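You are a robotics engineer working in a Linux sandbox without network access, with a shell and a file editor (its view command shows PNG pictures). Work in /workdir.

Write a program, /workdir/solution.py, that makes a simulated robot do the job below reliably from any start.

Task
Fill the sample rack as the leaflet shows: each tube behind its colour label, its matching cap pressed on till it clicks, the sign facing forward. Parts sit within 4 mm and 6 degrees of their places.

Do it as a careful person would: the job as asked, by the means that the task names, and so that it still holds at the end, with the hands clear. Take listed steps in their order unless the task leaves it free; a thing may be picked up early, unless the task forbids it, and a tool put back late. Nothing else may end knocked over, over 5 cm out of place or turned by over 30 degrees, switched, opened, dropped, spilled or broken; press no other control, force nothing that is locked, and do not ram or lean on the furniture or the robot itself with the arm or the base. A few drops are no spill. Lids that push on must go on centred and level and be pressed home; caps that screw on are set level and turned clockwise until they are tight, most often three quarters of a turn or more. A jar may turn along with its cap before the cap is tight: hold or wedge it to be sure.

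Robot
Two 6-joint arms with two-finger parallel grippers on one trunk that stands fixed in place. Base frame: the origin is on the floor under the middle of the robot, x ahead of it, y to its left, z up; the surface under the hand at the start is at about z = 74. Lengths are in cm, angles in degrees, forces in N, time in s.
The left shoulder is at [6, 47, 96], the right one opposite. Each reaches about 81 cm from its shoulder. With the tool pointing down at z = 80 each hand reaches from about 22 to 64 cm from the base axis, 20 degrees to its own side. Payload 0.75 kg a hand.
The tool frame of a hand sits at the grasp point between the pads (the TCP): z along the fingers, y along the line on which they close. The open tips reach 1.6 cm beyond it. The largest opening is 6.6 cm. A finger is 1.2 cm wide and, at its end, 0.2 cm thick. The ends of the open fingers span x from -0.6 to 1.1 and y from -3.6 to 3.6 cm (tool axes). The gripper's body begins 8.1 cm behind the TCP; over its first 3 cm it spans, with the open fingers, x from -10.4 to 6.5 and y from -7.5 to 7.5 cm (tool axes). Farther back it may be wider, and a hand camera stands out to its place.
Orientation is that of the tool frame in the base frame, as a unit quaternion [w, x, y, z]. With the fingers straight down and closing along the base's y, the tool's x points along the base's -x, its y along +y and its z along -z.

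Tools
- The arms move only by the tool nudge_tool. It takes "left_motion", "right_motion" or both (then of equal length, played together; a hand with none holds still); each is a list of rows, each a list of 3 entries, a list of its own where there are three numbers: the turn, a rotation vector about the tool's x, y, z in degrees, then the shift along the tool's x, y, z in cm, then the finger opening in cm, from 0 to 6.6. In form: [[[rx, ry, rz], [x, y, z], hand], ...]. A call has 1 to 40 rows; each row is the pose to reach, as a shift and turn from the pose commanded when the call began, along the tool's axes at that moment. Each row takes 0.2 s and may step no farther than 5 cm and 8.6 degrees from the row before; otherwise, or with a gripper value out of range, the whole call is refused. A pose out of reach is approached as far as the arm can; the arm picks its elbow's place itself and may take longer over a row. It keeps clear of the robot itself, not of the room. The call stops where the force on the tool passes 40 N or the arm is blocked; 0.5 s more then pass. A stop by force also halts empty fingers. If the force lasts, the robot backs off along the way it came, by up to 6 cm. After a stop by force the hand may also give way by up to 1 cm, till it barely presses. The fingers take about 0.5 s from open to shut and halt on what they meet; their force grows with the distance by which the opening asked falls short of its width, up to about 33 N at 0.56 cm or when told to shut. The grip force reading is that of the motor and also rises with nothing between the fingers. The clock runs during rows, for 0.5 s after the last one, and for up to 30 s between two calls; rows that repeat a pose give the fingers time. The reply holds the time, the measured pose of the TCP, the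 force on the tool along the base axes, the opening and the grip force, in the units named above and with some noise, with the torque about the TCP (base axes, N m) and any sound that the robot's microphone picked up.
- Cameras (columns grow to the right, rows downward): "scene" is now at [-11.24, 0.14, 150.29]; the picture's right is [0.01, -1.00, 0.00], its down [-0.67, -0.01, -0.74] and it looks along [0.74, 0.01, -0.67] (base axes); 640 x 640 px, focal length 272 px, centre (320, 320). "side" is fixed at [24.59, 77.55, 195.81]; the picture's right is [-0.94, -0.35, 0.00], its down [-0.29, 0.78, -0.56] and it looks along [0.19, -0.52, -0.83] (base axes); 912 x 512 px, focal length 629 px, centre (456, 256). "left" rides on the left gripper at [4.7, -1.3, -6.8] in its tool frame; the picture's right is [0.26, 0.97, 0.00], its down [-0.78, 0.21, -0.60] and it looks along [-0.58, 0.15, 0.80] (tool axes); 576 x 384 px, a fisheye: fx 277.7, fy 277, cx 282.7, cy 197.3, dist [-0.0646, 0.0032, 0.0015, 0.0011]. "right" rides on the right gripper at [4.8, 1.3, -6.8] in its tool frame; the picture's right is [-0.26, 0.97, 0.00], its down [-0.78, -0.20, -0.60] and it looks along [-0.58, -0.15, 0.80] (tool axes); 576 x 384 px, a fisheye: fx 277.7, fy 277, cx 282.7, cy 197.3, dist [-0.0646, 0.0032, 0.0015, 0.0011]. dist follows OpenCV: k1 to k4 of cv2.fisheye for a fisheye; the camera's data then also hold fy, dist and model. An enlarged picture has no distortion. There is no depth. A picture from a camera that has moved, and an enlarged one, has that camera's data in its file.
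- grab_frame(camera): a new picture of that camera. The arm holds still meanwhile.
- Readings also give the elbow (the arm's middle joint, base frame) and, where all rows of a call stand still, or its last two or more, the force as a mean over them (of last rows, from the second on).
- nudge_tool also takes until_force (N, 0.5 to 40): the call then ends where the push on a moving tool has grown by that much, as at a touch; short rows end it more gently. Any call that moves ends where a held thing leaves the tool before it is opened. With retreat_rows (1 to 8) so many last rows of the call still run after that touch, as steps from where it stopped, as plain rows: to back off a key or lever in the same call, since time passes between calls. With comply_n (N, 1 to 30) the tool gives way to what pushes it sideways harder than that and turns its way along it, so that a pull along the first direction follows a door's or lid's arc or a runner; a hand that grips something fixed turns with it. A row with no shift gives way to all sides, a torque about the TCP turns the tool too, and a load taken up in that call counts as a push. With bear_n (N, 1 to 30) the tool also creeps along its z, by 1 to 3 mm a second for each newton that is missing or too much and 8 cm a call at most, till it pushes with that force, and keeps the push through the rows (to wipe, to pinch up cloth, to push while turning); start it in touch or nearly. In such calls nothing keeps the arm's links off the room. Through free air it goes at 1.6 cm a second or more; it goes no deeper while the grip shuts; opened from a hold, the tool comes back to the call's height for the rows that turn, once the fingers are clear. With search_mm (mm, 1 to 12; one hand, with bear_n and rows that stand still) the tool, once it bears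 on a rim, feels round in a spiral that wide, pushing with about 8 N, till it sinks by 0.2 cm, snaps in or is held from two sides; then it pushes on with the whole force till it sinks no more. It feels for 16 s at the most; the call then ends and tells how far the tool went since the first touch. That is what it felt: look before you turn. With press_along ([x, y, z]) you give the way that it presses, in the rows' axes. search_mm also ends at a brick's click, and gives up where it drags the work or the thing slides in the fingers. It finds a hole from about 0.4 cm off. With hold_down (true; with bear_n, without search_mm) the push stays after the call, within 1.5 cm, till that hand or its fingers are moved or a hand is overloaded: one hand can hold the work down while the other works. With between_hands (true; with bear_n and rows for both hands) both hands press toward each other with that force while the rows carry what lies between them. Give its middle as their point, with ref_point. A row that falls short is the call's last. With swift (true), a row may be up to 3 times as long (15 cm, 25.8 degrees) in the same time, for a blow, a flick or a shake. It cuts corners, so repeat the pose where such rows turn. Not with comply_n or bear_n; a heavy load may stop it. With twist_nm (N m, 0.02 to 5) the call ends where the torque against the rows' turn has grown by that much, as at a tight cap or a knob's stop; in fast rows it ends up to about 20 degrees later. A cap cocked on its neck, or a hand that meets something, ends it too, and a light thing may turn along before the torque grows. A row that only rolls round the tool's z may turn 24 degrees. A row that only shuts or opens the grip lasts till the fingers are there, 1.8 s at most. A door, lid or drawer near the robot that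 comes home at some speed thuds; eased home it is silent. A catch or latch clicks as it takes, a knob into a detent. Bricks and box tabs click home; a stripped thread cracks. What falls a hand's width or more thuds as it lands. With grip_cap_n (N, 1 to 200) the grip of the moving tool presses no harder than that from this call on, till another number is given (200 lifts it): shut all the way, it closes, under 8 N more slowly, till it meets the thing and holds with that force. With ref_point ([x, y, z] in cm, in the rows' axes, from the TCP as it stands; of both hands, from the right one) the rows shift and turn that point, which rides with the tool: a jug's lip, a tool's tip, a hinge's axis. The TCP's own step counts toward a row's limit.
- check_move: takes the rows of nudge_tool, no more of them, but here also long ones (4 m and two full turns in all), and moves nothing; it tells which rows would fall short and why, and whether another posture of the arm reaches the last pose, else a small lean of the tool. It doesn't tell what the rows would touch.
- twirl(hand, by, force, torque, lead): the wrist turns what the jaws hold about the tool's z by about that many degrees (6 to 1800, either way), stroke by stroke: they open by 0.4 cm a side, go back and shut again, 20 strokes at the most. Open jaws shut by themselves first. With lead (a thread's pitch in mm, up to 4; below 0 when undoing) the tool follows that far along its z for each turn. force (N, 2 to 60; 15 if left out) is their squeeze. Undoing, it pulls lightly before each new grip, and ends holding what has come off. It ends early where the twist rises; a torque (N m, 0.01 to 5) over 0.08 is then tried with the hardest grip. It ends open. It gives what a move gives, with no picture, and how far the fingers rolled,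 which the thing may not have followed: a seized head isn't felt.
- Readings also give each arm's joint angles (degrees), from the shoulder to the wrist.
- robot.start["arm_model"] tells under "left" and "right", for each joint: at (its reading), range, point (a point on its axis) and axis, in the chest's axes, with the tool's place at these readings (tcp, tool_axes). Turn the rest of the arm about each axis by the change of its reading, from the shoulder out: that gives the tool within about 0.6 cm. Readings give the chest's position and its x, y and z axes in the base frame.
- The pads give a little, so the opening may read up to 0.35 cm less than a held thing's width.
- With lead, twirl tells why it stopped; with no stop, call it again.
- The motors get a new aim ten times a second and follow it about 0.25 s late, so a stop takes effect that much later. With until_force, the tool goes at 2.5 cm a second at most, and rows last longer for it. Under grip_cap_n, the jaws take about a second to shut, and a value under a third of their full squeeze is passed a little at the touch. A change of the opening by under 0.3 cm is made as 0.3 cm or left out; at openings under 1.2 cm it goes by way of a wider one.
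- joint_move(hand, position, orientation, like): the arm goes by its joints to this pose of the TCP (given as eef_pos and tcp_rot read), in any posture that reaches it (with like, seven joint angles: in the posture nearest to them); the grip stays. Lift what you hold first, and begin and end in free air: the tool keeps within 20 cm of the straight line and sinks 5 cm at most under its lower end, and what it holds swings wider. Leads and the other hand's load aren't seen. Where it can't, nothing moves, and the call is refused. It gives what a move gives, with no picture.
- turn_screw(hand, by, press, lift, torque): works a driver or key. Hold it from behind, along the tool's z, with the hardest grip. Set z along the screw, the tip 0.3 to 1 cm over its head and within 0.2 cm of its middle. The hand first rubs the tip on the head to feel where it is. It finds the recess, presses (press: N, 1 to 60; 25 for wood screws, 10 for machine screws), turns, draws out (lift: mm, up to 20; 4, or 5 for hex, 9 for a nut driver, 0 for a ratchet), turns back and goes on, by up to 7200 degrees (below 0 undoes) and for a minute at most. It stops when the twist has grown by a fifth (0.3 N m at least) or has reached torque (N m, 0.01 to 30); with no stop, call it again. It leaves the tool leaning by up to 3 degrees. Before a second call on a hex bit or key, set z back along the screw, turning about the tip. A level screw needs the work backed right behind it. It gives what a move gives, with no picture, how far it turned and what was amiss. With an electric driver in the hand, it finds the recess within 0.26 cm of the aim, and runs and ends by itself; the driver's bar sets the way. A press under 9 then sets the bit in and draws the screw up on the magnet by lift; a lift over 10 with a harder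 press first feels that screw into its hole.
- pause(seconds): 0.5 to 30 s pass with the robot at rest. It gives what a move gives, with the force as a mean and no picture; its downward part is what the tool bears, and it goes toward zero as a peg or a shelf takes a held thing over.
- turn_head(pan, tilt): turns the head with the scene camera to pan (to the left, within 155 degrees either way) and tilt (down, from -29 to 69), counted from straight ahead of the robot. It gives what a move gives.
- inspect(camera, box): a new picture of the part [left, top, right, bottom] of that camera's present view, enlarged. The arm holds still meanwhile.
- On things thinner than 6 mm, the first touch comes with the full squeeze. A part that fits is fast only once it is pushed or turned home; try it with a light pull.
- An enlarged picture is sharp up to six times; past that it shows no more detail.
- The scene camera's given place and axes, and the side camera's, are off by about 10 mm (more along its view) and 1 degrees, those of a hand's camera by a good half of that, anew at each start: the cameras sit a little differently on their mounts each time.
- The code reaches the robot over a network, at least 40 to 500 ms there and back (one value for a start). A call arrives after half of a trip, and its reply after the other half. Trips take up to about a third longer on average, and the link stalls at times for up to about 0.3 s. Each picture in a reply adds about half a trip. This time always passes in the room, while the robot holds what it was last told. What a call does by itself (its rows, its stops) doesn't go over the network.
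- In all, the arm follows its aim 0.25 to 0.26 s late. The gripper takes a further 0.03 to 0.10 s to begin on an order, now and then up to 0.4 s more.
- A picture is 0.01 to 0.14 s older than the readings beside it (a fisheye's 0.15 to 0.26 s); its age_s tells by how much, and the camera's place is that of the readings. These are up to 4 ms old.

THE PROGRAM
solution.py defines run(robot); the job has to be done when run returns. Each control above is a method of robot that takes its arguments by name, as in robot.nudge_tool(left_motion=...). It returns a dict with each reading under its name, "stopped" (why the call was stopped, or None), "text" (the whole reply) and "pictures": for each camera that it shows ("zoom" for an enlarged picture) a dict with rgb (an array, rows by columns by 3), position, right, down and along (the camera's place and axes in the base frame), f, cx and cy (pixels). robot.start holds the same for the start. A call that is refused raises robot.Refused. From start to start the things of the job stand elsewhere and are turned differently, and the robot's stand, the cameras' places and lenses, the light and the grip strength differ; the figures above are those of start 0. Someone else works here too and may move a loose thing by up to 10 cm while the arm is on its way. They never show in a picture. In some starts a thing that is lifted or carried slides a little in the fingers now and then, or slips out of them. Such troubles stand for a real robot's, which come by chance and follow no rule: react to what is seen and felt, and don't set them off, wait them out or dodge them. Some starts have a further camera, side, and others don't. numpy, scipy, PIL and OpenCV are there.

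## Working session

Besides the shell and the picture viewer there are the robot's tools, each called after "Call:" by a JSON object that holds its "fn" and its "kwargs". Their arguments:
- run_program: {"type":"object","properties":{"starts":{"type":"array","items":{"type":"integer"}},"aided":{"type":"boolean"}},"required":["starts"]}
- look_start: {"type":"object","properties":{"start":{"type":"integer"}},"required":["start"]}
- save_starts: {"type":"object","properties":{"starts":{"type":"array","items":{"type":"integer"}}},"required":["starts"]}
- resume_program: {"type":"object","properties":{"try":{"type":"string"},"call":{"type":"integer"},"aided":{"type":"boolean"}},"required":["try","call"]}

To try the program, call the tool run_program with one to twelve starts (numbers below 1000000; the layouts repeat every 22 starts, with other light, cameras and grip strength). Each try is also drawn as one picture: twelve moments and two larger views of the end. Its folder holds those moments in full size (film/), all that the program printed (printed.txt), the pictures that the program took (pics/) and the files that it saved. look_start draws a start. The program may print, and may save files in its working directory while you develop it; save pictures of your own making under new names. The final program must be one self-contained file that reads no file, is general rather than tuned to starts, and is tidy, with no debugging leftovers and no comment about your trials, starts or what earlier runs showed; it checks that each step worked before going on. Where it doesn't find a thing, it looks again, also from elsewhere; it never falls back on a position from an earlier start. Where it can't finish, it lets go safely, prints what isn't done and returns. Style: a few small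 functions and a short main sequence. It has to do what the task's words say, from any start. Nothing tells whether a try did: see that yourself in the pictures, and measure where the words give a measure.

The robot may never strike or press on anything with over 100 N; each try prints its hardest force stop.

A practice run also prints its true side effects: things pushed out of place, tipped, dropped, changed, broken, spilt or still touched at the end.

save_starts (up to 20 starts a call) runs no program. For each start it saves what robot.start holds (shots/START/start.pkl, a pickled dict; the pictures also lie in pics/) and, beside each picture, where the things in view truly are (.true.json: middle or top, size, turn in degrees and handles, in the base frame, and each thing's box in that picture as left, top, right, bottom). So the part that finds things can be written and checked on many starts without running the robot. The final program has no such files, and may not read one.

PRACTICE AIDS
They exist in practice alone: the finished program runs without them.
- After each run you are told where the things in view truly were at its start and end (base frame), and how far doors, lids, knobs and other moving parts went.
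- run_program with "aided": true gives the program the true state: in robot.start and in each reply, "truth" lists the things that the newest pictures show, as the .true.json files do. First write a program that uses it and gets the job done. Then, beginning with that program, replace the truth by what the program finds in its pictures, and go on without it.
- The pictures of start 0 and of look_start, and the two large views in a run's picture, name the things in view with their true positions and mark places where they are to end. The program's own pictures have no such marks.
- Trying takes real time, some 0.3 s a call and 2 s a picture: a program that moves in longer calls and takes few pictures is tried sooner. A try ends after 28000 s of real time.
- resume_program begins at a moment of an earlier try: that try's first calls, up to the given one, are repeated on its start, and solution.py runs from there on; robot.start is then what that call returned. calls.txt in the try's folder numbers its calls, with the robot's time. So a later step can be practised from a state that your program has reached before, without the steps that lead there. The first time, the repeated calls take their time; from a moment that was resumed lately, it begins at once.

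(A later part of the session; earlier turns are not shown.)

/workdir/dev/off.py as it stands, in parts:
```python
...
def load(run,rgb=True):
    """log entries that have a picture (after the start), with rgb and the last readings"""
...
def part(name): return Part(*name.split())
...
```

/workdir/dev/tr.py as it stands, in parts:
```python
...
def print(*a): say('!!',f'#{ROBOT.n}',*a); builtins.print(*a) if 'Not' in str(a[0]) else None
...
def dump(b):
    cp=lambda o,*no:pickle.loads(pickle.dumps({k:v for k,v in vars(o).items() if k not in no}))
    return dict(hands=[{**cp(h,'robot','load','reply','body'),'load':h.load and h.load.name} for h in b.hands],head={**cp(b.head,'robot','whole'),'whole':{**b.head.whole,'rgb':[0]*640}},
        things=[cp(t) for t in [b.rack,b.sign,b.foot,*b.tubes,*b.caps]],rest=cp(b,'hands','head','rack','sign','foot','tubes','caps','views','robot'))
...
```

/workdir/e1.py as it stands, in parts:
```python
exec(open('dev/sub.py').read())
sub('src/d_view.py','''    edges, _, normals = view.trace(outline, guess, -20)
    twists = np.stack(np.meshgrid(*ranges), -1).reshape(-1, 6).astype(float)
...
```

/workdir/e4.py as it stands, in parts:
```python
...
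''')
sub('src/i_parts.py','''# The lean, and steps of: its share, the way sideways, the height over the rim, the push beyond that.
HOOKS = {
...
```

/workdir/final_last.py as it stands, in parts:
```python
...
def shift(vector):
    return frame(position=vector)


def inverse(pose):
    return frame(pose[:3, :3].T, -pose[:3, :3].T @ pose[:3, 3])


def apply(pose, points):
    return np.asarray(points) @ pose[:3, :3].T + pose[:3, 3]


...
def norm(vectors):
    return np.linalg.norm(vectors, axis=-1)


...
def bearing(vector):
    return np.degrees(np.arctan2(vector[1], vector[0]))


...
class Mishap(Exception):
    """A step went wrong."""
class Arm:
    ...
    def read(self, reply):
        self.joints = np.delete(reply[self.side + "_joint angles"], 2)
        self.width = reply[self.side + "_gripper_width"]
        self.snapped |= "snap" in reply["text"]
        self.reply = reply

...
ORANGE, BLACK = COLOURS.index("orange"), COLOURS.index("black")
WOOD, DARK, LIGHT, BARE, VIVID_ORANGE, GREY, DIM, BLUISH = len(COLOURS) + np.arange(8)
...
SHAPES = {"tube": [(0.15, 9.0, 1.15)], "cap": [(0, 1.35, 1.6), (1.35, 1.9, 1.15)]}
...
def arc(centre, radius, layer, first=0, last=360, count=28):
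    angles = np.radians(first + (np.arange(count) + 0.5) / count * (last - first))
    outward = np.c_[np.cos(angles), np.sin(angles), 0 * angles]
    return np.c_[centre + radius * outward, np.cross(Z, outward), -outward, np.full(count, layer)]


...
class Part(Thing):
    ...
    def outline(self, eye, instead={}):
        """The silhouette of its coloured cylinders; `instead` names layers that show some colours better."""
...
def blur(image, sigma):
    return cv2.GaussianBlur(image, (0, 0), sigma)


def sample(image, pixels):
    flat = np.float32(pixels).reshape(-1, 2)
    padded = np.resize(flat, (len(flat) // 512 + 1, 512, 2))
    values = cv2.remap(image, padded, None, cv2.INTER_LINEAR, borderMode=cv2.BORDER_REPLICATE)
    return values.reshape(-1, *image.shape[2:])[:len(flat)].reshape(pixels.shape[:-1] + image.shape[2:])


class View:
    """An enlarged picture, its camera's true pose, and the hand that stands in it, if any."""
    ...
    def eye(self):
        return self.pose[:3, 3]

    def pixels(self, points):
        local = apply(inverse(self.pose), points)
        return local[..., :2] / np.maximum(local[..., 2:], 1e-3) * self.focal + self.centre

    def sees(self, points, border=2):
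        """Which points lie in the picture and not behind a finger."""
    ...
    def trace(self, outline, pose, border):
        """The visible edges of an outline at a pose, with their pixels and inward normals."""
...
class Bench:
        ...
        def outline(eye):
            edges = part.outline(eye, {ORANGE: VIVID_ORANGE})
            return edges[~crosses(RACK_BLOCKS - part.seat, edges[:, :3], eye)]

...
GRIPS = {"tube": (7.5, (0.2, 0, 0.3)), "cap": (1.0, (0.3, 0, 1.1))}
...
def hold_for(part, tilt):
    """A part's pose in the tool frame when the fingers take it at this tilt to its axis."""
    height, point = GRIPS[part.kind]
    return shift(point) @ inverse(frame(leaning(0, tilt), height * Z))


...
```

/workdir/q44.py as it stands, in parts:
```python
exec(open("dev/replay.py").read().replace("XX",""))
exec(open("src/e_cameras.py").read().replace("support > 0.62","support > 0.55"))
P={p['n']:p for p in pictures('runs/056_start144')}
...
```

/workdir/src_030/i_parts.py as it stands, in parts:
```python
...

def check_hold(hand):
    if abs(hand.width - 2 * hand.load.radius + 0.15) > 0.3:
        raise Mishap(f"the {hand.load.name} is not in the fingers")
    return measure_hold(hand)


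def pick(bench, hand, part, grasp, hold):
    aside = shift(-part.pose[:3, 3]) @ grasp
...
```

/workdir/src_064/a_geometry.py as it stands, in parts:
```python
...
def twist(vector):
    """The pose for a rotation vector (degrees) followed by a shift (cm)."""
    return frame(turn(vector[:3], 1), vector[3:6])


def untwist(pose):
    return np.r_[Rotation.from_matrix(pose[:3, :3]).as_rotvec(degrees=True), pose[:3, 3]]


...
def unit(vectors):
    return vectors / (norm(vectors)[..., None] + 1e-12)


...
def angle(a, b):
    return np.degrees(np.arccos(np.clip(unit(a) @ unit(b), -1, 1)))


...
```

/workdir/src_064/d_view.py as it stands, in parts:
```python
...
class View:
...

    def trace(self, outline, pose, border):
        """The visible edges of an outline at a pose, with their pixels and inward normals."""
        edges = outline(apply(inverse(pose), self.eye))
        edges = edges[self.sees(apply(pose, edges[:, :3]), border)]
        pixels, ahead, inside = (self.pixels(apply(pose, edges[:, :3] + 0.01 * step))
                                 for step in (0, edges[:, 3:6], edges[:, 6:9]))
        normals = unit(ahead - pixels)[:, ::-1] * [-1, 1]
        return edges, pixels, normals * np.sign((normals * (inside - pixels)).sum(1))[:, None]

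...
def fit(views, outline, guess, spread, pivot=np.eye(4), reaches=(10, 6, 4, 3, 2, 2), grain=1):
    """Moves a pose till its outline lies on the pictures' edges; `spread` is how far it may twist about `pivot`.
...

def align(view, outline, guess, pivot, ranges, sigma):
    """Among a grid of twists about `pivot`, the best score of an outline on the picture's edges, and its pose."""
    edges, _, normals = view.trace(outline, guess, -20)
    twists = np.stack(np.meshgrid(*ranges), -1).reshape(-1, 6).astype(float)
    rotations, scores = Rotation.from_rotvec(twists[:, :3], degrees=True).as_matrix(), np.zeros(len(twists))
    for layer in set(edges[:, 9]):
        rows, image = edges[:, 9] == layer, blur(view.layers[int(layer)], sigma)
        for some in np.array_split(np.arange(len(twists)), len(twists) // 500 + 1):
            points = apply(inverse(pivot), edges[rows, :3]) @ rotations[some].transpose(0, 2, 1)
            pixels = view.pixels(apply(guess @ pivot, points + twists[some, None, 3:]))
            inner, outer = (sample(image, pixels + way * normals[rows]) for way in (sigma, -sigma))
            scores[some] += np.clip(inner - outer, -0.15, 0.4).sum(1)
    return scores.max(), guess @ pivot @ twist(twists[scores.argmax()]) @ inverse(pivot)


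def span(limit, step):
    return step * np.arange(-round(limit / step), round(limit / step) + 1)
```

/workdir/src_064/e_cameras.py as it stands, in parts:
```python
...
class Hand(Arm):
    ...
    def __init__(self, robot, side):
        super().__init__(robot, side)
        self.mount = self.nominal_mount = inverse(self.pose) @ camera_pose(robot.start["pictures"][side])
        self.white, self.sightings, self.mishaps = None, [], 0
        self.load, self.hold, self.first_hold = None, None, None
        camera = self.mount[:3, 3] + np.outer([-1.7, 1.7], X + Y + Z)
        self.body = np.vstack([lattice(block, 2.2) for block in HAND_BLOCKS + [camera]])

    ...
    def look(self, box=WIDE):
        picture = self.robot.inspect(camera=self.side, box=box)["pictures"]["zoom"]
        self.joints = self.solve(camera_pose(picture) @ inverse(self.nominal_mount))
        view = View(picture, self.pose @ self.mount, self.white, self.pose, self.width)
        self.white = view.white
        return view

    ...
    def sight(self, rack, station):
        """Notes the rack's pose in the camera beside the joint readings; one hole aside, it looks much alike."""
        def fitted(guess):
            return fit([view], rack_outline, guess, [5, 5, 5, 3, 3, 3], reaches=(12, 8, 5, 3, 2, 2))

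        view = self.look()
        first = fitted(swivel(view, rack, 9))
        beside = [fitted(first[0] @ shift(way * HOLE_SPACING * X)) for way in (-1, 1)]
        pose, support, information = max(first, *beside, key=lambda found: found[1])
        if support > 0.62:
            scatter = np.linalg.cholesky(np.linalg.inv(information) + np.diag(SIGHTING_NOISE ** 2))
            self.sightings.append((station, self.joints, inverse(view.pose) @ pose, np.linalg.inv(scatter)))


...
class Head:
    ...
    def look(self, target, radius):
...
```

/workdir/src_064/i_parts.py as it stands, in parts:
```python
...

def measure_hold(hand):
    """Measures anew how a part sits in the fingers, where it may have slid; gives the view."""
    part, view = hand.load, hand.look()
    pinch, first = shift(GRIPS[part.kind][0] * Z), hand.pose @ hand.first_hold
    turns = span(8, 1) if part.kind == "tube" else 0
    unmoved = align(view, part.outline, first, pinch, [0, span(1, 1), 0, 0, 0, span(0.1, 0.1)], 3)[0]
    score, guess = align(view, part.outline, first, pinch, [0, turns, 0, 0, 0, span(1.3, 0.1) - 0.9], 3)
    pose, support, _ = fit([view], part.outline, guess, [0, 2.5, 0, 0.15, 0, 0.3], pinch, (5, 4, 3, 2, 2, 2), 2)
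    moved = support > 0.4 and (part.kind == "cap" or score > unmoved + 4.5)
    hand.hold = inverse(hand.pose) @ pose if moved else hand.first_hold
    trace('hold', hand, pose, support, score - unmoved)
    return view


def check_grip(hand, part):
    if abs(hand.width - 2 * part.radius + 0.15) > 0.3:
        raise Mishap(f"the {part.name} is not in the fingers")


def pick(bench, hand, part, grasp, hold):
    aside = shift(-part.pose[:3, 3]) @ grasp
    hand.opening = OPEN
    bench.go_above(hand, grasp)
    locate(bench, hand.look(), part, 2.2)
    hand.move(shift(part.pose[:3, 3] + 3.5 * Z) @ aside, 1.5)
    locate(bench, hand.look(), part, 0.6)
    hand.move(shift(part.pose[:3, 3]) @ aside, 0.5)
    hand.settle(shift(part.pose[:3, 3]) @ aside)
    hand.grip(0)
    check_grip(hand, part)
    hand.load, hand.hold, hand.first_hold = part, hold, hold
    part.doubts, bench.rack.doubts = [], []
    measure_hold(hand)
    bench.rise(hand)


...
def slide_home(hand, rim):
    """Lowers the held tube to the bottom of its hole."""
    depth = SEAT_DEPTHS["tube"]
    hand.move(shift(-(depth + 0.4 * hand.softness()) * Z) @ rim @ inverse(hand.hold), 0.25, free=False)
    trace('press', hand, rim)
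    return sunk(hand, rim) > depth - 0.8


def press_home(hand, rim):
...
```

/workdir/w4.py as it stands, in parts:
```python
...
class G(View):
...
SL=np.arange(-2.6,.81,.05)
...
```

View /workdir/v/m.png

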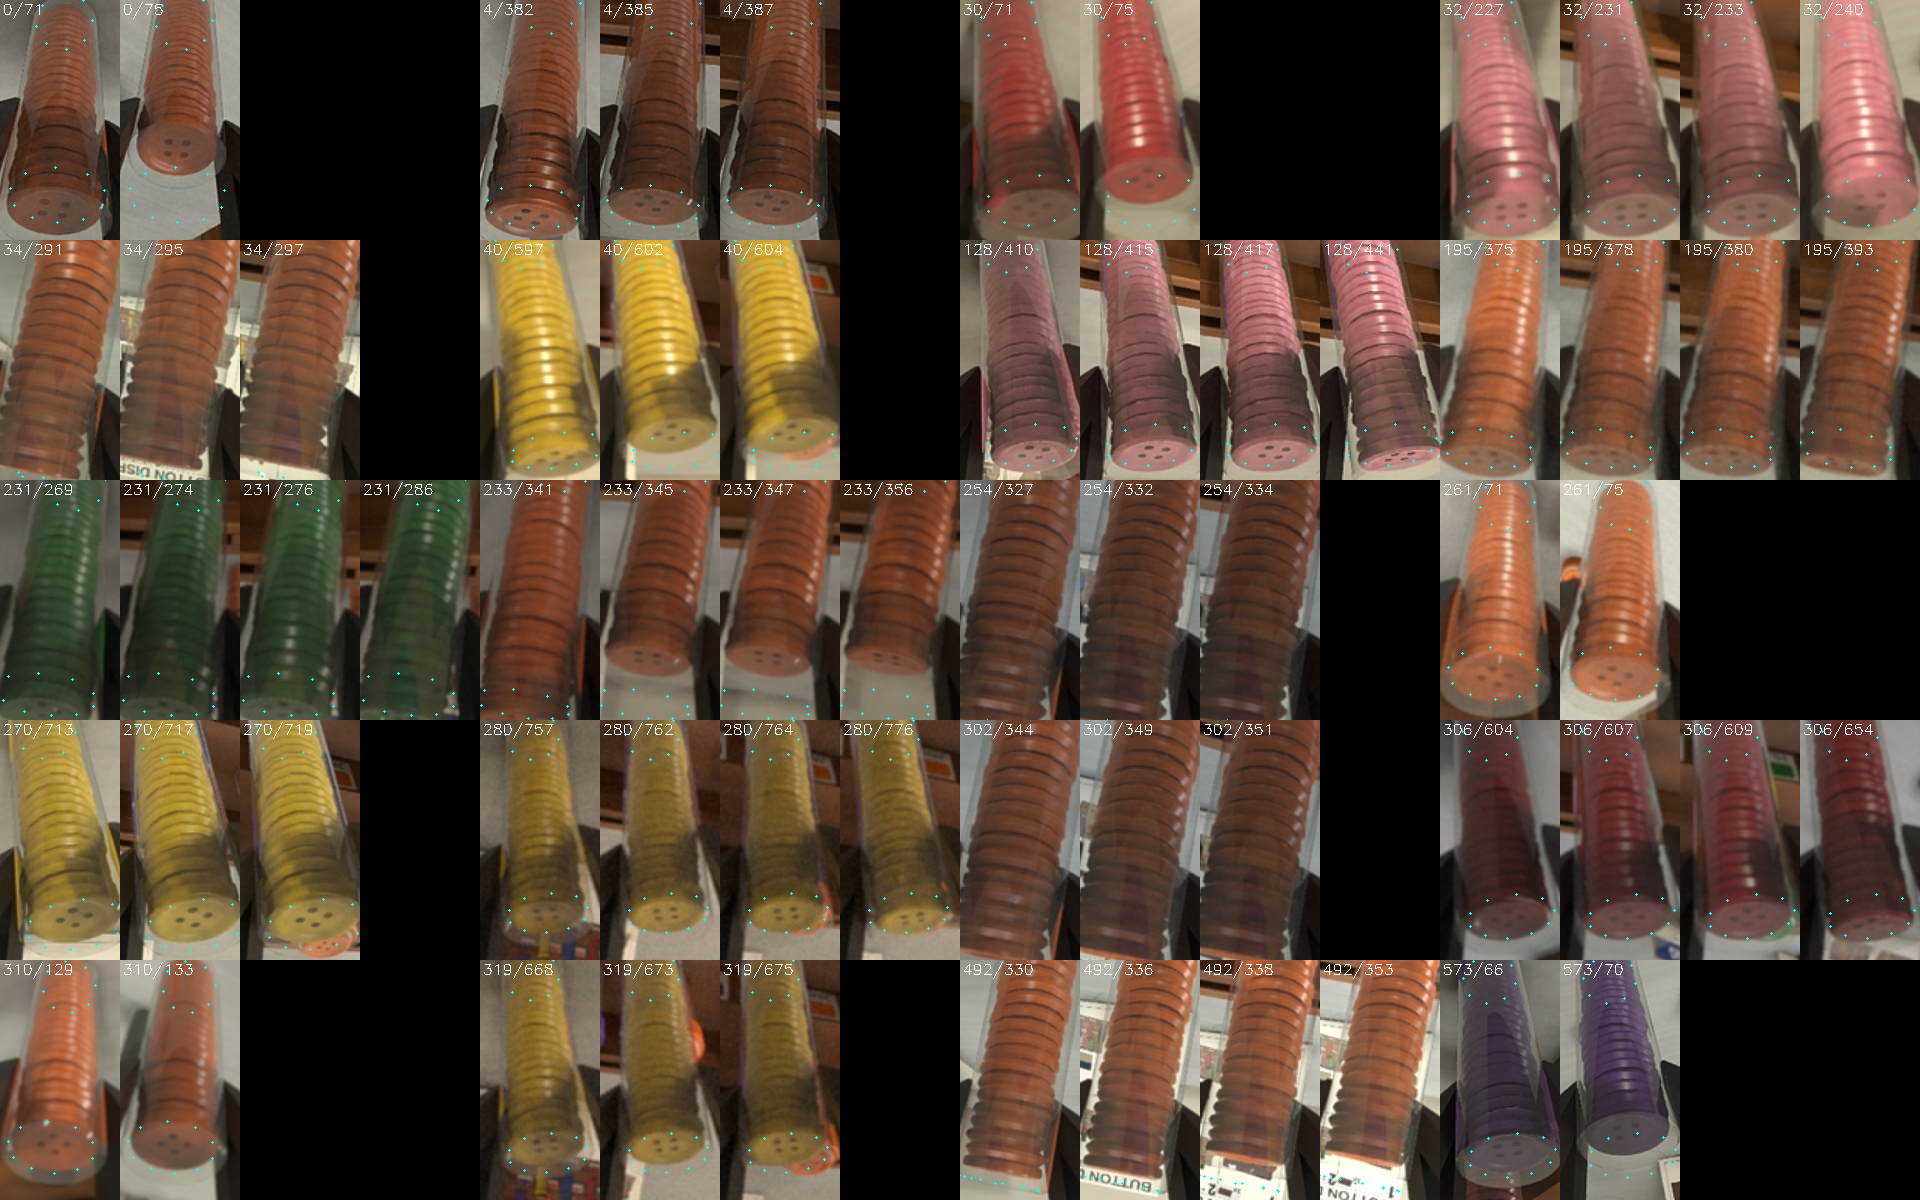

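```bash
cd /workdir && cat > w6.py <<'EOF'
exec(open('w4.py').read().split("if __name__")[0])
def feat(v,a=.5,b=2.5):
    g=np.log(v.rgb.mean(2)+.05); return np.tanh((blur(g,a)-blur(g,b))/.04)
TW=np.stack(np.meshgrid(0,np.arange(-12,31,1.5),0,0,0,SL),-1).reshape(-1,6).astype(float)
def skin(eye):
    b=bearing(eye); rng=np.random.default_rng(0)
    a=np.radians(b+rng.uniform(-60,60,900)); z=9-6*rng.random(900)**1.5
    side=np.c_[1.15*np.cos(a),1.15*np.sin(a),z]
    k=int(400*np.clip((eye[2]-9)/norm(eye-9*Z)/.6,0,1)); r=1.15*np.sqrt(rng.random(k)); a=rng.uniform(0,7,k)
    return np.vstack([side,np.c_[r*np.cos(a),r*np.sin(a),9+0*r]])
ROT=Rotation.from_rotvec(TW[:,:3],degrees=True).as_matrix().astype(np.float32)
def nmap(ref,v,hold):
    pts=skin(apply(inverse(ref.hand@hold),ref.eye)); pts=pts[ref.sees(apply(ref.hand@hold,pts))]
    t=sample(feat(ref),ref.pixels(apply(ref.hand@hold,pts))); t=t-t.mean(); t/=norm(t); f=feat(v)
    M=np.float32(inverse(v.pose)@v.hand@hold@shift(7.5*Z)); q=np.float32(pts-7.5*Z)
    loc=q@(M[:3,:3]@ROT).transpose(0,2,1)+np.float32(TW[:,3:]@M[:3,:3].T+M[:3,3])[:,None]
    px=np.float32(loc[...,:2]/loc[...,2:]*v.focal+v.centre)
    u=cv2.remap(f,px,None,cv2.INTER_LINEAR,borderMode=cv2.BORDER_REPLICATE); u=u-u.mean(1,keepdims=True)
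    return u@t/norm(u)
if __name__=='__main__':
    res=[]
    for i,s in enumerate(S):
        if i%2!=int(sys.argv[1]): continue
        hold=hold_for(part(s['name']),s['tilt']); ref=G(s['pics'][0])
        for j,p in enumerate(s['pics'][1:],1):
            c=nmap(ref,G(p),hold); k=c.argmax(); res.append((i,j,TW[k,1],TW[k,5],c[k],c[(abs(TW[:,5])<.07)&(abs(TW[:,1])<1)].max(),c[abs(TW[:,5]-TW[k,5])>.2].max()))
    pickle.dump(res,open(f'w6_{sys.argv[1]}.pkl','wb'))
EOF
cat > w7.py <<'EOF'
import pickle,numpy as np
np.set_printoptions(suppress=True,linewidth=200)
S=pickle.load(open('/workdir/holds.pkl','rb'))
r=np.array(sorted(pickle.load(open('/workdir/w6_0.pkl','rb'))+pickle.load(open('/workdir/w6_1.pkl','rb'))))
mv=(abs(r[:,3])>.17)|(abs(r[:,2])>2)
print(len(r),mv.sum()); print('unmoved: ncc0',np.histogram(r[~mv,5],np.arange(0,1.01,.1))[0],'ratio second',np.histogram(r[~mv,6]/r[~mv,4],np.arange(0,1.01,.1))[0])
for x in r[mv][:110]:
    s=S[int(x[0])]; print(int(x[0]),s['run'][5:8]+s['run'][14:],s['name'][:-5],s['pics'][int(x[1])]['n'],*np.round(x[2:],2))
EOF
export OMP_NUM_THREADS=1 OPENBLAS_NUM_THREADS=1; time (python w6.py 0 & python w6.py 1; wait); python w7.py
```

```text
1145 80
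unmoved: ncc0 [  2   3   7  42 188 344 341 120  17   0] ratio second [  0   0   2  65 295 461 191  42   7   2]
0 05082 orange 75 -1.5 -0.45 0.33 0.21 0.3
4 05082 orange 385 0.0 -0.4 0.56 0.3 0.39
4 05082 orange 387 0.0 -0.4 0.47 0.22 0.31
30 05085 red 75 0.0 -0.8 0.35 0.28 0.32
32 05085 pink 240 -1.5 -0.25 0.69 0.15 0.43
34 05085 orange 295 0.0 -0.25 0.73 0.1 0.43
34 05085 orange 297 0.0 -0.25 0.7 0.02 0.38
40 05085 yellow 602 0.0 -0.7 0.63 0.36 0.46
40 05085 yellow 604 -1.5 -0.7 0.54 0.23 0.42
61 05090 black 628 0.0 -1.0 0.42 0.22 0.31
61 05090 black 630 0.0 -1.0 0.43 0.15 0.3
107 05188 pink 339 0.0 -0.2 0.64 -0.0 0.34
107 05188 pink 341 0.0 -0.2 0.62 -0.11 0.34
108 05188 orange 379 6.0 0.15 0.53 0.27 0.37
108 05188 orange 381 6.0 0.15 0.47 0.24 0.32
115 05189 blue 176 0.0 -0.25 0.53 0.23 0.43
122 05189 blue 707 -10.5 0.05 0.15 0.08 0.14
122 05189 blue 709 -1.5 -0.9 0.17 0.07 0.15
122 05189 blue 720 1.5 -0.85 0.16 0.07 0.11
122 05189 blue 722 1.5 -0.85 0.15 0.08 0.13
128 05192 pink 427 4.5 -0.0 0.52 0.28 0.39
128 05192 pink 429 3.0 0.05 0.55 0.36 0.44
128 05192 pink 439 22.5 -0.0 0.34 0.1 0.32
128 05192 pink 441 9.0 0.05 0.37 0.08 0.29
140 05193 black 490 0.0 -0.2 0.48 0.2 0.33
168 05196 black 563 -1.5 -0.4 0.4 0.2 0.27
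168 05196 black 565 -1.5 -0.4 0.41 0.2 0.25
169 05196 red 591 0.0 -0.5 0.43 0.14 0.27
169 05196 red 593 0.0 -0.5 0.31 -0.02 0.25
170 05196 blue 620 0.0 -0.25 0.36 0.09 0.26
170 05196 blue 622 0.0 -0.25 0.34 0.06 0.3
195 052101 orange 391 6.0 0.1 0.39 0.13 0.34
195 052101 orange 393 7.5 0.1 0.36 0.1 0.33
231 052105 green 284 7.5 0.05 0.28 0.18 0.28
231 052105 green 286 7.5 0.1 0.27 0.16 0.26
233 052105 orange 345 0.0 -1.55 0.41 0.33 0.35
233 052105 orange 354 6.0 -1.6 0.46 0.19 0.31
233 052105 orange 356 6.0 -1.6 0.44 0.24 0.36
240 052106 orange 93 0.0 -0.35 0.5 0.25 0.3
248 052106 red 668 3.0 -0.15 0.46 0.22 0.25
248 052106 red 670 3.0 -0.15 0.38 0.15 0.24
264 052108 pink 406 0.0 -1.0 0.47 0.18 0.29
264 052108 pink 408 0.0 -1.0 0.48 0.11 0.28
280 052109 yellow 774 7.5 -2.0 0.33 0.1 0.33
280 052109 yellow 776 9.0 -1.6 0.26 0.07 0.22
306 053107 red 621 3.0 0.05 0.39 0.28 0.25
306 053107 red 630 3.0 0.1 0.43 0.15 0.27
306 053107 red 632 3.0 0.1 0.35 0.09 0.22
306 053107 red 640 4.5 0.15 0.39 0.11 0.27
306 053107 red 642 4.5 0.15 0.32 0.07 0.27
306 053107 red 654 6.0 0.2 0.52 0.21 0.39
318 053109 blue 640 -12.0 0.4 0.35 0.34 0.35
369 053116 purple 339 0.0 -1.0 0.42 -0.02 0.19
369 053116 purple 341 0.0 -1.0 0.44 -0.02 0.24
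369 053116 purple 354 3.0 -1.0 0.5 0.14 0.19
369 053116 purple 356 3.0 -1.0 0.51 0.12 0.2
369 053116 purple 362 7.5 -0.9 0.53 0.12 0.25
369 053116 purple 364 7.5 -0.9 0.5 0.08 0.21
389 053118 blue 606 0.0 -0.25 0.31 0.02 0.25
389 053118 blue 608 0.0 -0.3 0.29 0.0 0.2
456 054125 blue 614 0.0 -0.35 0.43 0.21 0.3
456 054125 blue 616 0.0 -0.35 0.42 0.09 0.34
492 054129 orange 338 0.0 -0.4 0.64 0.48 0.5
492 054129 orange 351 0.0 -0.4 0.66 0.37 0.44
492 054129 orange 353 0.0 -0.4 0.63 0.36 0.43
501 054130 pink 351 0.0 -1.4 0.5 0.06 0.35
501 054130 pink 353 0.0 -1.35 0.44 0.05 0.4
526 062100 blue 588 0.0 -0.2 0.3 -0.02 0.25
526 062100 blue 590 0.0 -0.25 0.23 -0.07 0.16
570 062106 red 661 0.0 -0.25 0.46 -0.01 0.22
570 062106 red 663 -1.5 -0.25 0.39 -0.04 0.2
573 063103 purple 70 3.0 -2.2 0.41 0.12 0.36
578 063103 purple 375 0.0 -0.7 0.38 0.32 0.35
578 063103 purple 377 -4.5 0.2 0.3 0.18 0.26
612 064184 black 533 -3.0 -2.0 0.29 -0.0 0.2
612 064184 black 535 -3.0 -2.0 0.28 0.03 0.24
612 064184 black 547 12.0 -1.9 0.17 -0.09 0.13
612 064184 black 549 12.0 -1.9 0.2 0.0 0.17
612 064184 black 561 30.0 0.7 0.17 -0.09 0.09
612 064184 black 563 21.0 -0.2 0.17 -0.02 0.16
real	1m2.822s
user	1m51.855s
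sys	0m10.331s
```

```bash
cd /workdir && cat > w8.py <<'EOF'
exec(open('w6.py').read().split("if __name__")[0])
def omap(view,outline,guess,pivot,twists,sigma):
    edges, _, normals = view.trace(outline, guess, -20)
    rotations, scores = Rotation.from_rotvec(twists[:, :3], degrees=True).as_matrix(), np.zeros(len(twists))
    for layer in set(edges[:, 9]):
        rows, image = edges[:, 9] == layer, blur(view.layers[int(layer)], sigma)
        points = apply(inverse(pivot), edges[rows, :3]) @ rotations.transpose(0, 2, 1)
        pixels = view.pixels(apply(guess @ pivot, points + twists[:, None, 3:]))
        inner, outer = (sample(image, pixels + way * normals[rows]) for way in (sigma, -sigma))
        scores += np.clip(inner - outer, -0.15, 0.4).sum(1)
    return scores
res=[]
for i,s in enumerate(S):
    if i%2!=int(sys.argv[1]): continue
    P=part(s['name']); hold=hold_for(P,s['tilt']); ref=G(s['pics'][0])
    for j,p in enumerate(s['pics'][1:],1):
        v=View({**p['pic'],'rgb':cv2.imread(p['file'])[...,::-1]},*p['view'])
        o=omap(v,P.outline,v.hand@hold,shift(7.5*Z),TW,3)
        g=omap(v,lambda e:P.outline(e,{BLACK:GREY}),v.hand@hold,shift(7.5*Z),TW,3) if P.layer==BLACK else o
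        res.append((i,j,np.float32(nmap(ref,v,hold)),np.float32(o),np.float32(g)))
pickle.dump(res,open(f'w8_{sys.argv[1]}.pkl','wb'))
EOF
cat > w9.py <<'EOF'
import pickle,sys,numpy as np
np.set_printoptions(suppress=True,linewidth=200)
S=pickle.load(open('/workdir/holds.pkl','rb'))
R=sorted(pickle.load(open('/workdir/w8_0.pkl','rb'))+pickle.load(open('/workdir/w8_1.pkl','rb')),key=lambda r:r[:2])
SL=np.arange(-2.6,.81,.05); TW=np.stack(np.meshgrid(0,np.arange(-12,31,1.5),0,0,0,SL),-1).reshape(-1,6)
zero=(abs(TW[:,5])<.12)&(abs(TW[:,1])<2); lam=float(sys.argv[1]); last=None; m0=[]
for i,j,n,o,g in R:
    c=n+lam*g-.003*abs(TW[:,1])-.02*abs(TW[:,5]); k=c.argmax(); s=S[i]
    far=np.hypot(TW[:,5]-TW[k,5],(TW[:,1]-TW[k,1])*.13)>.7
    if not zero[k] and np.hypot(TW[k,5],TW[k,1]*.13)>.32:
        print(('\n%d %s %s t%d'%(i,s['run'][5:8]+s['run'][14:],s['name'][:-5],s['tilt']) if i!=last else ''),f"| {j}: {TW[k,1]:.0f} {TW[k,5]:.2f} g{c[k]-c[zero].max():.2f} m{c[k]-c[far].max():.2f}",end=''); last=i
    else: m0.append(c[k]-c[far].max())
print('\n',np.histogram(m0,[0,.02,.05,.1,.15,.2,.3,1])[0])
EOF
export OMP_NUM_THREADS=1 OPENBLAS_NUM_THREADS=1; time (python w8.py 0 & python w8.py 1; wait); python w9.py .04
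```

```text
Traceback (most recent call last):
Traceback (most recent call last):
  File "/workdir/w8.py", line 1, in <module>
    exec(open('w6.py').read().split("if __name__")[0])
    ~~~~^^^^^^^^^^^^^^^^^^^^^^^^^^^^^^^^^^^^^^^^^^^^^^
  File "<string>", line 1
    exec(open('w4.py').read().split("
                                    ^
SyntaxError: unterminated string literal (detected at line 1)
  File "/workdir/w8.py", line 1, in <module>
    exec(open('w6.py').read().split("if __name__")[0])
    ~~~~^^^^^^^^^^^^^^^^^^^^^^^^^^^^^^^^^^^^^^^^^^^^^^
  File "<string>", line 1
    exec(open('w4.py').read().split("
                                    ^
SyntaxError: unterminated string literal (detected at line 1)

real	0m0.097s
user	0m0.058s
sys	0m0.029s
Traceback (most recent call last):
  File "/workdir/w9.py", line 4, in <module>
    R=sorted(pickle.load(open('/workdir/w8_0.pkl','rb'))+pickle.load(open('/workdir/w8_1.pkl','rb')),key=lambda r:r[:2])
                         ~~~~^^^^^^^^^^^^^^^^^^^^^^^^^^
FileNotFoundError: [Errno 2] No such file or directory: '/workdir/w8_0.pkl'
```

```bash
cd /workdir && sed -i "1s/.*/exec(open('w6.py').read().rsplit('if __name__',1)[0])/" w8.py && export OMP_NUM_THREADS=1 OPENBLAS_NUM_THREADS=1; time (python w8.py 0 & python w8.py 1; wait); python w9.py .04
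```

```text
0 05082 orange t14 | 1: 0 -1.50 g0.14 m0.06
4 05082 orange t22 | 1: -2 -0.35 g0.02 m0.14 | 2: -2 -0.40 g0.05 m0.17
30 05085 red t14 | 1: 0 -0.80 g0.32 m0.22
40 05085 yellow t22 | 1: 0 -0.70 g0.41 m0.37 | 2: -2 -0.70 g0.44 m0.37
45 05089 orange t14 | 1: -3 0.10 g0.00 m0.31
61 05090 black t14 | 1: 0 -1.00 g0.37 m0.31 | 2: 0 -1.00 g0.42 m0.24
64 05090 yellow t30 | 1: -3 0.40 g0.05 m0.15 | 2: -3 0.40 g0.10 m0.14
108 05188 orange t14 | 3: 6 0.15 g0.46 m0.36 | 4: 6 0.15 g0.52 m0.38
115 05189 blue t14 | 1: -3 -0.15 g0.29 m0.24
116 05189 green t14 | 1: -3 0.05 g0.02 m0.27 | 2: -4 0.10 g0.03 m0.18
122 05189 blue t14 | 1: -3 -0.85 g0.17 m0.10 | 2: -2 -0.90 g0.18 m0.15 | 3: 2 -0.85 g0.18 m0.18 | 4: 2 -0.85 g0.16 m0.13
128 05192 pink t22 | 3: 3 0.05 g0.00 m0.22 | 5: 4 0.15 g0.16 m0.08 | 6: 6 0.10 g0.28 m0.21
168 05196 black t22 | 1: -2 -0.40 g0.18 m0.24 | 2: 0 -0.45 g0.31 m0.25
169 05196 red t22 | 1: 0 -0.50 g0.27 m0.24 | 2: 0 -0.50 g0.33 m0.14
177 05198 purple t22 | 2: -3 0.05 g0.00 m0.35
195 052101 orange t22 | 3: 6 0.10 g0.38 m0.19 | 4: 8 0.10 g0.42 m0.21
231 052105 green t22 | 1: -2 0.35 g0.04 m0.15 | 2: -2 0.35 g0.05 m0.04 | 3: -2 -1.25 g0.08 m0.08 | 4: -2 -1.25 g0.05 m0.05
233 052105 orange t30 | 1: 0 -1.15 g0.32 m0.25 | 2: 0 -1.15 g0.27 m0.19 | 3: 4 -1.20 g0.42 m0.21 | 4: 6 -1.20 g0.38 m0.18
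237 052105 blue t38 | 1: 0 0.40 g0.02 m0.15 | 2: 0 0.40 g0.01 m0.09
240 052106 orange t22 | 1: 0 -0.35 g0.44 m0.38
248 052106 red t22 | 3: 3 -0.15 g0.13 m0.40 | 4: 3 -0.15 g0.14 m0.40
264 052108 pink t22 | 1: 0 -1.05 g0.45 m0.26 | 2: 0 -1.00 g0.39 m0.27
280 052109 yellow t22 | 1: -3 0.05 g0.00 m0.24 | 2: -3 0.05 g0.01 m0.24 | 3: 4 0.10 g0.18 m0.23 | 4: 4 0.10 g0.12 m0.22
306 053107 red t22 | 4: 3 0.05 g0.01 m0.29 | 5: 3 0.10 g0.11 m0.37 | 6: 3 0.10 g0.12 m0.27 | 7: 4 0.10 g0.21 m0.33 | 8: 4 0.15 g0.28 m0.22 | 9: 8 0.15 g0.33 m0.28
315 053109 purple t14 | 1: -3 0.05 g0.00 m0.16 | 2: -3 0.05 g0.01 m0.18
366 053116 green t22 | 1: -3 0.05 g0.01 m0.20 | 2: -3 0.05 g0.02 m0.22
369 053116 purple t14 | 1: 0 -1.00 g0.46 m0.33 | 2: 0 -1.00 g0.43 m0.30 | 3: 3 -1.00 g0.48 m0.46 | 4: 3 -1.00 g0.49 m0.46 | 5: 8 -0.90 g0.45 m0.39 | 6: 8 -0.90 g0.46 m0.44
456 054125 blue t22 | 1: -2 -0.35 g0.38 m0.34 | 2: -2 -0.35 g0.45 m0.33
492 054129 orange t46 | 2: 0 -0.40 g0.27 m0.35 | 3: 2 -0.40 g0.46 m0.32 | 4: 2 -0.40 g0.37 m0.41
501 054130 pink t22 | 1: 0 -1.40 g0.58 m0.39 | 2: 0 -1.40 g0.44 m0.30
561 062106 green t22 | 1: 2 -0.45 g0.03 m0.09
573 063103 purple t14 | 1: -2 -0.55 g0.17 m0.05
575 063103 green t14 | 2: -3 0.10 g0.02 m0.20
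578 063103 purple t14 | 1: -2 -0.30 g0.06 m0.12
605 063119 pink t30 | 2: -2 0.40 g0.01 m0.15
612 064184 black t22 | 1: -2 -2.05 g0.38 m0.12 | 2: -3 -2.00 g0.26 m0.11 | 3: 12 -1.90 g0.41 m0.18 | 4: 12 -1.90 g0.31 m0.06 | 5: 2 -1.80 g0.18 m0.03 | 6: 12 0.35 g0.15 m0.00
 [  0   1   3   9  34 167 848]
real	1m45.140s
user	3m7.441s
sys	0m13.636s
```

```bash
cd /workdir && cp -r src src_064b && python - <<'EOF'
def sub(f,a,b):
    s=open(f).read(); assert s.count(a)==1,(f,a); open(f,'w').write(s.replace(a,b))
f='src/d_view.py'
s=open(f).read(); i=s.index('def align('); j=s.index('def span(')
open(f,'w').write(s[:i]+'''def align(view, outline, guess, pivot, ranges, sigma, pattern=None):
    """Among a grid of twists about `pivot`, the best score of an outline on the picture's edges, and its pose.

    A pattern, of points on the thing and their shades, adds to the score where the picture is shaded alike.
    """
    def pixels(points, some):
        turned = apply(inverse(pivot), points) @ rotations[some].transpose(0, 2, 1)
        return view.pixels(apply(guess @ pivot, turned + twists[some, None, 3:]))

    edges, _, normals = view.trace(outline, guess, -20)
    twists = np.stack(np.meshgrid(*ranges), -1).reshape(-1, 6).astype(float)
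    rotations, scores = Rotation.from_rotvec(twists[:, :3], degrees=True).as_matrix(), np.zeros(len(twists))
    batches = np.array_split(np.arange(len(twists)), len(twists) // 500 + 1)
    for layer in set(edges[:, 9]):
        rows, image = edges[:, 9] == layer, blur(view.layers[int(layer)], sigma)
        for some in batches:
            spots = pixels(edges[rows, :3], some)
            inner, outer = (sample(image, spots + way * normals[rows]) for way in (sigma, -sigma))
            scores[some] += np.clip(inner - outer, -0.15, 0.4).sum(1)
    for some in batches if pattern else []:
        scores[some] += 25 * view.shades(pixels(pattern[0], some)) @ pattern[1]
    return scores.max(), guess @ pivot @ twist(twists[scores.argmax()]) @ inverse(pivot)


'''+s[j:])
sub(f,'''    def trace(self, outline, pose, border):''','''    def shades(self, pixels):
        """The fine shading at a row of pixels, as a unit vector that is much the same in any light."""
        light = np.log(self.rgb.mean(2) + 0.05)
        values = sample(np.tanh((blur(light, 0.5) - blur(light, 2.5)) / 0.04), pixels)
        return unit(values - values.mean(-1, keepdims=True))

    def trace(self, outline, pose, border):''')
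f='src/i_parts.py'
s=open(f).read(); i=s.index('def measure_hold('); j=s.index('def check_grip(')
open(f,'w').write(s[:i]+'''def stack_pattern(view, pose):
    """Points on the near side and the top of a tube's stack of buttons, and their shades in a view."""
    (_, top, radius), eye = SHAPES["tube"][0], apply(inverse(pose), view.eye)
    rings = [arc((top - drop) * Z, radius, 0, bearing(eye) - 65, bearing(eye) + 65, 9)
             for drop in 6 * np.linspace(0, 1, 100) ** 1.5]
    if angle(eye - top * Z, Z) < 78:
        rings += [arc(top * Z, share * radius, 0, count=int(50 * share)) for share in np.linspace(0.1, 1, 10)]
    points = np.vstack(rings)[:, :3]
    points = points[view.sees(apply(pose, points))]
    return points, view.shades(view.pixels(apply(pose, points)))


def measure_hold(hand):
    """Measures anew how a part sits in the fingers, where it may have slid or swung; gives the view."""
    def search(turns, slides):
        return align(view, part.outline, first, pinch, [0, turns, 0, 0, 0, slides], 3, hand.pattern)

    part, view = hand.load, hand.look()
    pinch, first = shift(GRIPS[part.kind][0] * Z), hand.pose @ hand.first_hold
    if part.kind == "tube":
        hand.pattern = hand.pattern or stack_pattern(view, first)
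        score, pose = search(span(18, 1), span(1.7, 0.05) - 0.9)
        moved = score > search(span(1, 1), span(0.1, 0.05))[0] + 3.5
        trace('hold', hand, pose, moved, score - search(span(1, 1), span(0.1, 0.05))[0])
    else:
        guess = search(0, span(1.3, 0.1) - 0.9)[1]
        pose, support, _ = fit([view], part.outline, guess, [0, 2.5, 0, 0.15, 0, 0.3], pinch, (5, 4, 3, 2, 2, 2), 2)
        moved = support > 0.4
        trace('hold', hand, pose, support, 0)
    hand.hold = inverse(hand.pose) @ pose if moved else hand.first_hold
    return view


'''+s[j:])
sub(f,'''def pick(bench''','''def check_hold(hand):
    check_grip(hand, hand.load)
    if norm((hand.hold - hand.first_hold)[:3, 3]) > 1.6:
        raise Mishap(f"the {hand.load.name} has slid in the fingers")


def pick(bench''')
sub(f,"hand.load, hand.hold, hand.first_hold = part, hold, hold","hand.load, hand.hold, hand.first_hold, hand.pattern = part, hold, hold, None")
sub(f,'''        check_grip(hand, part)
        if norm((hand.hold - hand.first_hold)[:3, 3]) > 1.6:
            raise Mishap(f"the {part.name} has slid in the fingers")
''','''        check_hold(hand)
''')
sub(f,'''    """Lowers the held tube to the bottom of its hole."""''','''    """Lowers the held tube to the bottom of its hole; tells whether it is there, and has not just given way."""''')
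sub(f,'''    trace('press', hand, rim)
    return sunk''','''    trace('press', hand, rim)
    measure_hold(hand)
    check_hold(hand)
    return sunk''')
f='src/e_cameras.py'
sub(f,"self.load, self.hold, self.first_hold = None, None, None","self.load, self.hold, self.first_hold, self.pattern = None, None, None, None")
sub(f,"if support > 0.62:","if support > 0.62 and np.linalg.eigvalsh(information)[0] > 0.01:")
EOF
sed -n 1,77p src/a_geometry.py | grep -n -A3 "def unit\|def norm"; grep -n "first_hold\|measure_hold" src/[gjk]*.py
cat > w10.py <<'EOF'
exec(open('dev/off.py').read())
S=pickle.load(open('holds.pkl','rb')); res=[]
def trace(tag,h,pose,moved,gain): res.append((i,j,*untwist(inverse(h.pose@h.first_hold@shift(7.5*Z))@pose@shift(7.5*Z))[[1,5]],gain))
for i,s in enumerate(S):
    if i%2!=int(sys.argv[1]): continue
    P=part(s['name']); h=types.SimpleNamespace(load=P,first_hold=hold_for(P,s['tilt']),pattern=None)
    for j,p in enumerate(s['pics']):
        v=View({**p['pic'],'rgb':cv2.imread(p['file'])[...,::-1]},*p['view']); h.pose=v.hand; h.look=lambda:v
        measure_hold(h)
pickle.dump(res,open(f'w10_{sys.argv[1]}.pkl','wb'))
EOF
cat > w11.py <<'EOF'
import pickle,numpy as np
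S=pickle.load(open('holds.pkl','rb')); last=None
R=sorted(pickle.load(open('w10_0.pkl','rb'))+pickle.load(open('w10_1.pkl','rb')))
print(np.histogram([r[4] for r in R],[-1,.5,1,2,3,3.5,5,8,99])[0],end='')
for i,j,a,z,g in R:
    if g>2.2 and np.hypot(z,a*.13)>.3:
        s=S[i]; print(('\n%d %s t%d'%(i,s['name'][:-5],s['tilt']) if i!=last else ''),f"| {j}: {a:.0f} {z:.2f} g{g:.1f}",end=''); last=i
EOF
export OMP_NUM_THREADS=1 OPENBLAS_NUM_THREADS=1; time (timeout 500 python w10.py 0 & timeout 500 python w10.py 1; wait); python w11.py
```

```text
50:def norm(vectors):
51-    return np.linalg.norm(vectors, axis=-1)
52-
53-
54:def unit(vectors):
55-    return vectors / (norm(vectors)[..., None] + 1e-12)
56-
57-
[1656   15   11    8    4    7   18   39]
0 orange t14 | 1: 0 -1.85 g5.0
30 red t14 | 1: 1 -0.80 g8.6
40 yellow t22 | 1: -1 -0.70 g10.7 | 2: -1 -0.70 g11.5
61 black t14 | 1: 0 -0.95 g9.5 | 2: 1 -1.00 g10.6
64 yellow t30 | 2: -3 0.40 g2.9
108 orange t14 | 3: 6 0.15 g12.5 | 4: 7 0.15 g13.8
115 blue t14 | 1: -2 -0.20 g7.4
122 blue t14 | 1: -2 -0.85 g2.6 | 2: -17 -2.60 g2.4 | 3: 2 -0.85 g4.5 | 4: 1 -0.85 g2.9
128 pink t22 | 5: 6 0.10 g5.1 | 6: 6 0.10 g9.1
168 black t22 | 1: -1 -0.45 g3.4 | 2: -1 -0.45 g5.7
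169 red t22 | 1: -1 -0.50 g6.9 | 2: -1 -0.50 g7.8
195 orange t22 | 3: 6 0.10 g10.0 | 4: 7 0.10 g11.5
231 green t22 | 3: -6 -2.60 g3.1
233 orange t30 | 1: 0 -1.15 g6.5 | 2: 0 -1.15 g5.0 | 3: 5 -1.20 g8.9 | 4: 6 -1.20 g8.7
237 blue t38 | 2: 0 0.40 g2.6
240 orange t22 | 1: -1 -0.35 g10.8
248 red t22 | 3: 3 -0.15 g3.2 | 4: 3 -0.15 g3.6
264 pink t22 | 1: 0 -1.05 g11.6 | 2: 0 -1.00 g10.5
280 yellow t22 | 3: 5 0.10 g6.6 | 4: 5 0.10 g5.6
306 red t22 | 5: 3 0.10 g4.0 | 6: 4 0.10 g4.4 | 7: 4 0.15 g6.1 | 8: 5 0.15 g6.7 | 9: 7 0.15 g6.4
369 purple t14 | 1: 1 -1.00 g8.7 | 2: 0 -1.00 g8.1 | 3: 3 -1.00 g9.4 | 4: 3 -1.00 g9.2 | 5: 7 -0.90 g12.4 | 6: 7 -0.90 g14.0
456 blue t22 | 1: -1 -0.35 g9.5 | 2: -1 -0.35 g10.7
492 orange t46 | 2: 0 -0.40 g7.5 | 3: 2 -0.40 g11.3 | 4: 1 -0.40 g10.2
501 pink t22 | 1: 0 -1.40 g13.5 | 2: 0 -1.40 g9.5
573 purple t14 | 1: -1 -0.55 g4.8
578 purple t14 | 2: -3 -0.20 g3.4
612 black t22 | 1: -2 -2.05 g10.4 | 2: -3 -2.00 g9.8 | 3: 12 -1.90 g8.2 | 4: 12 -1.90 g5.2 | 5: 1 -1.75 g4.0 | 6: -11 -1.75 g2.8real	4m24.543s
user	8m4.479s
sys	0m34.555s
```

```bash
cd /workdir && cmp solution.py final_064.py && echo "solution.py still = final_064" && python - <<'EOF'
f='src/d_view.py'; s=open(f).read()
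a='''        scores[some] += 25 * view.shades(pixels(pattern[0], some)) @ pattern[1]
'''
b='''        likeness = view.shades(pixels(pattern[0], some)) @ pattern[1]
        scores[some] += 25 * likeness - abs(twists[some]) @ np.repeat([0.075, 0.5], 3)
'''
assert s.count(a)==1; s=s.replace(a,b)
a="A pattern, of points on the thing and their shades, adds to the score where the picture is shaded alike."
b="With a pattern, of points on the thing and their shades, like shading counts too, and small twists are preferred."
assert s.count(a)==1; s=s.replace(a,b)
open(f,'w').write(s)
EOF
sed -i 's/span(0.1, 0.05))\[0\] + 3.5/span(0.1, 0.05))[0] + 2.5/' src/i_parts.py && diff -r src_064b src | grep '^[<>]' | wc -l && sed -n '/^def stack_pattern/,/^def release/p' src/i_parts.py && ./mk.sh dev/tr.py && echo built
```

```text
solution.py still = final_064
81
def stack_pattern(view, pose):
    """Points on the near side and the top of a tube's stack of buttons, and their shades in a view."""
    (_, top, radius), eye = SHAPES["tube"][0], apply(inverse(pose), view.eye)
    rings = [arc((top - drop) * Z, radius, 0, bearing(eye) - 65, bearing(eye) + 65, 9)
             for drop in 6 * np.linspace(0, 1, 100) ** 1.5]
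    if angle(eye - top * Z, Z) < 78:
        rings += [arc(top * Z, share * radius, 0, count=int(50 * share)) for share in np.linspace(0.1, 1, 10)]
    points = np.vstack(rings)[:, :3]
    points = points[view.sees(apply(pose, points))]
    return points, view.shades(view.pixels(apply(pose, points)))


def measure_hold(hand):
    """Measures anew how a part sits in the fingers, where it may have slid or swung; gives the view."""
    def search(turns, slides):
        return align(view, part.outline, first, pinch, [0, turns, 0, 0, 0, slides], 3, hand.pattern)

    part, view = hand.load, hand.look()
    pinch, first = shift(GRIPS[part.kind][0] * Z), hand.pose @ hand.first_hold
    if part.kind == "tube":
        hand.pattern = hand.pattern or stack_pattern(view, first)
        score, pose = search(span(18, 1), span(1.7, 0.05) - 0.9)
        moved = score > search(span(1, 1), span(0.1, 0.05))[0] + 2.5
        trace('hold', hand, pose, moved, score - search(span(1, 1), span(0.1, 0.05))[0])
    else:
        guess = search(0, span(1.3, 0.1) - 0.9)[1]
        pose, support, _ = fit([view], part.outline, guess, [0, 2.5, 0, 0.15, 0, 0.3], pinch, (5, 4, 3, 2, 2, 2), 2)
        moved = support > 0.4
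        trace('hold', hand, pose, support, 0)
    hand.hold = inverse(hand.pose) @ pose if moved else hand.first_hold
    return view


def check_grip(hand, part):
    if abs(hand.width - 2 * part.radius + 0.15) > 0.3:
        raise Mishap(f"the {part.name} is not in the fingers")


def check_hold(hand):
    check_grip(hand, hand.load)
    if norm((hand.hold - hand.first_hold)[:3, 3]) > 1.6:
        raise Mishap(f"the {hand.load.name} has slid in the fingers")


def pick(bench, hand, part, grasp, hold):
    aside = shift(-part.pose[:3, 3]) @ grasp
    hand.opening = OPEN
    bench.go_above(hand, grasp)
    locate(bench, hand.look(), part, 2.2)
    hand.move(shift(part.pose[:3, 3] + 3.5 * Z) @ aside, 1.5)
    locate(bench, hand.look(), part, 0.6)
    hand.move(shift(part.pose[:3, 3]) @ aside, 0.5)
    hand.settle(shift(part.pose[:3, 3]) @ aside)
    hand.grip(0)
    check_grip(hand, part)
    hand.load, hand.hold, hand.first_hold, hand.pattern = part, hold, hold, None
    part.doubts, bench.rack.doubts = [], []
    measure_hold(hand)
    bench.rise(hand)


def release(bench, hand):
built
```

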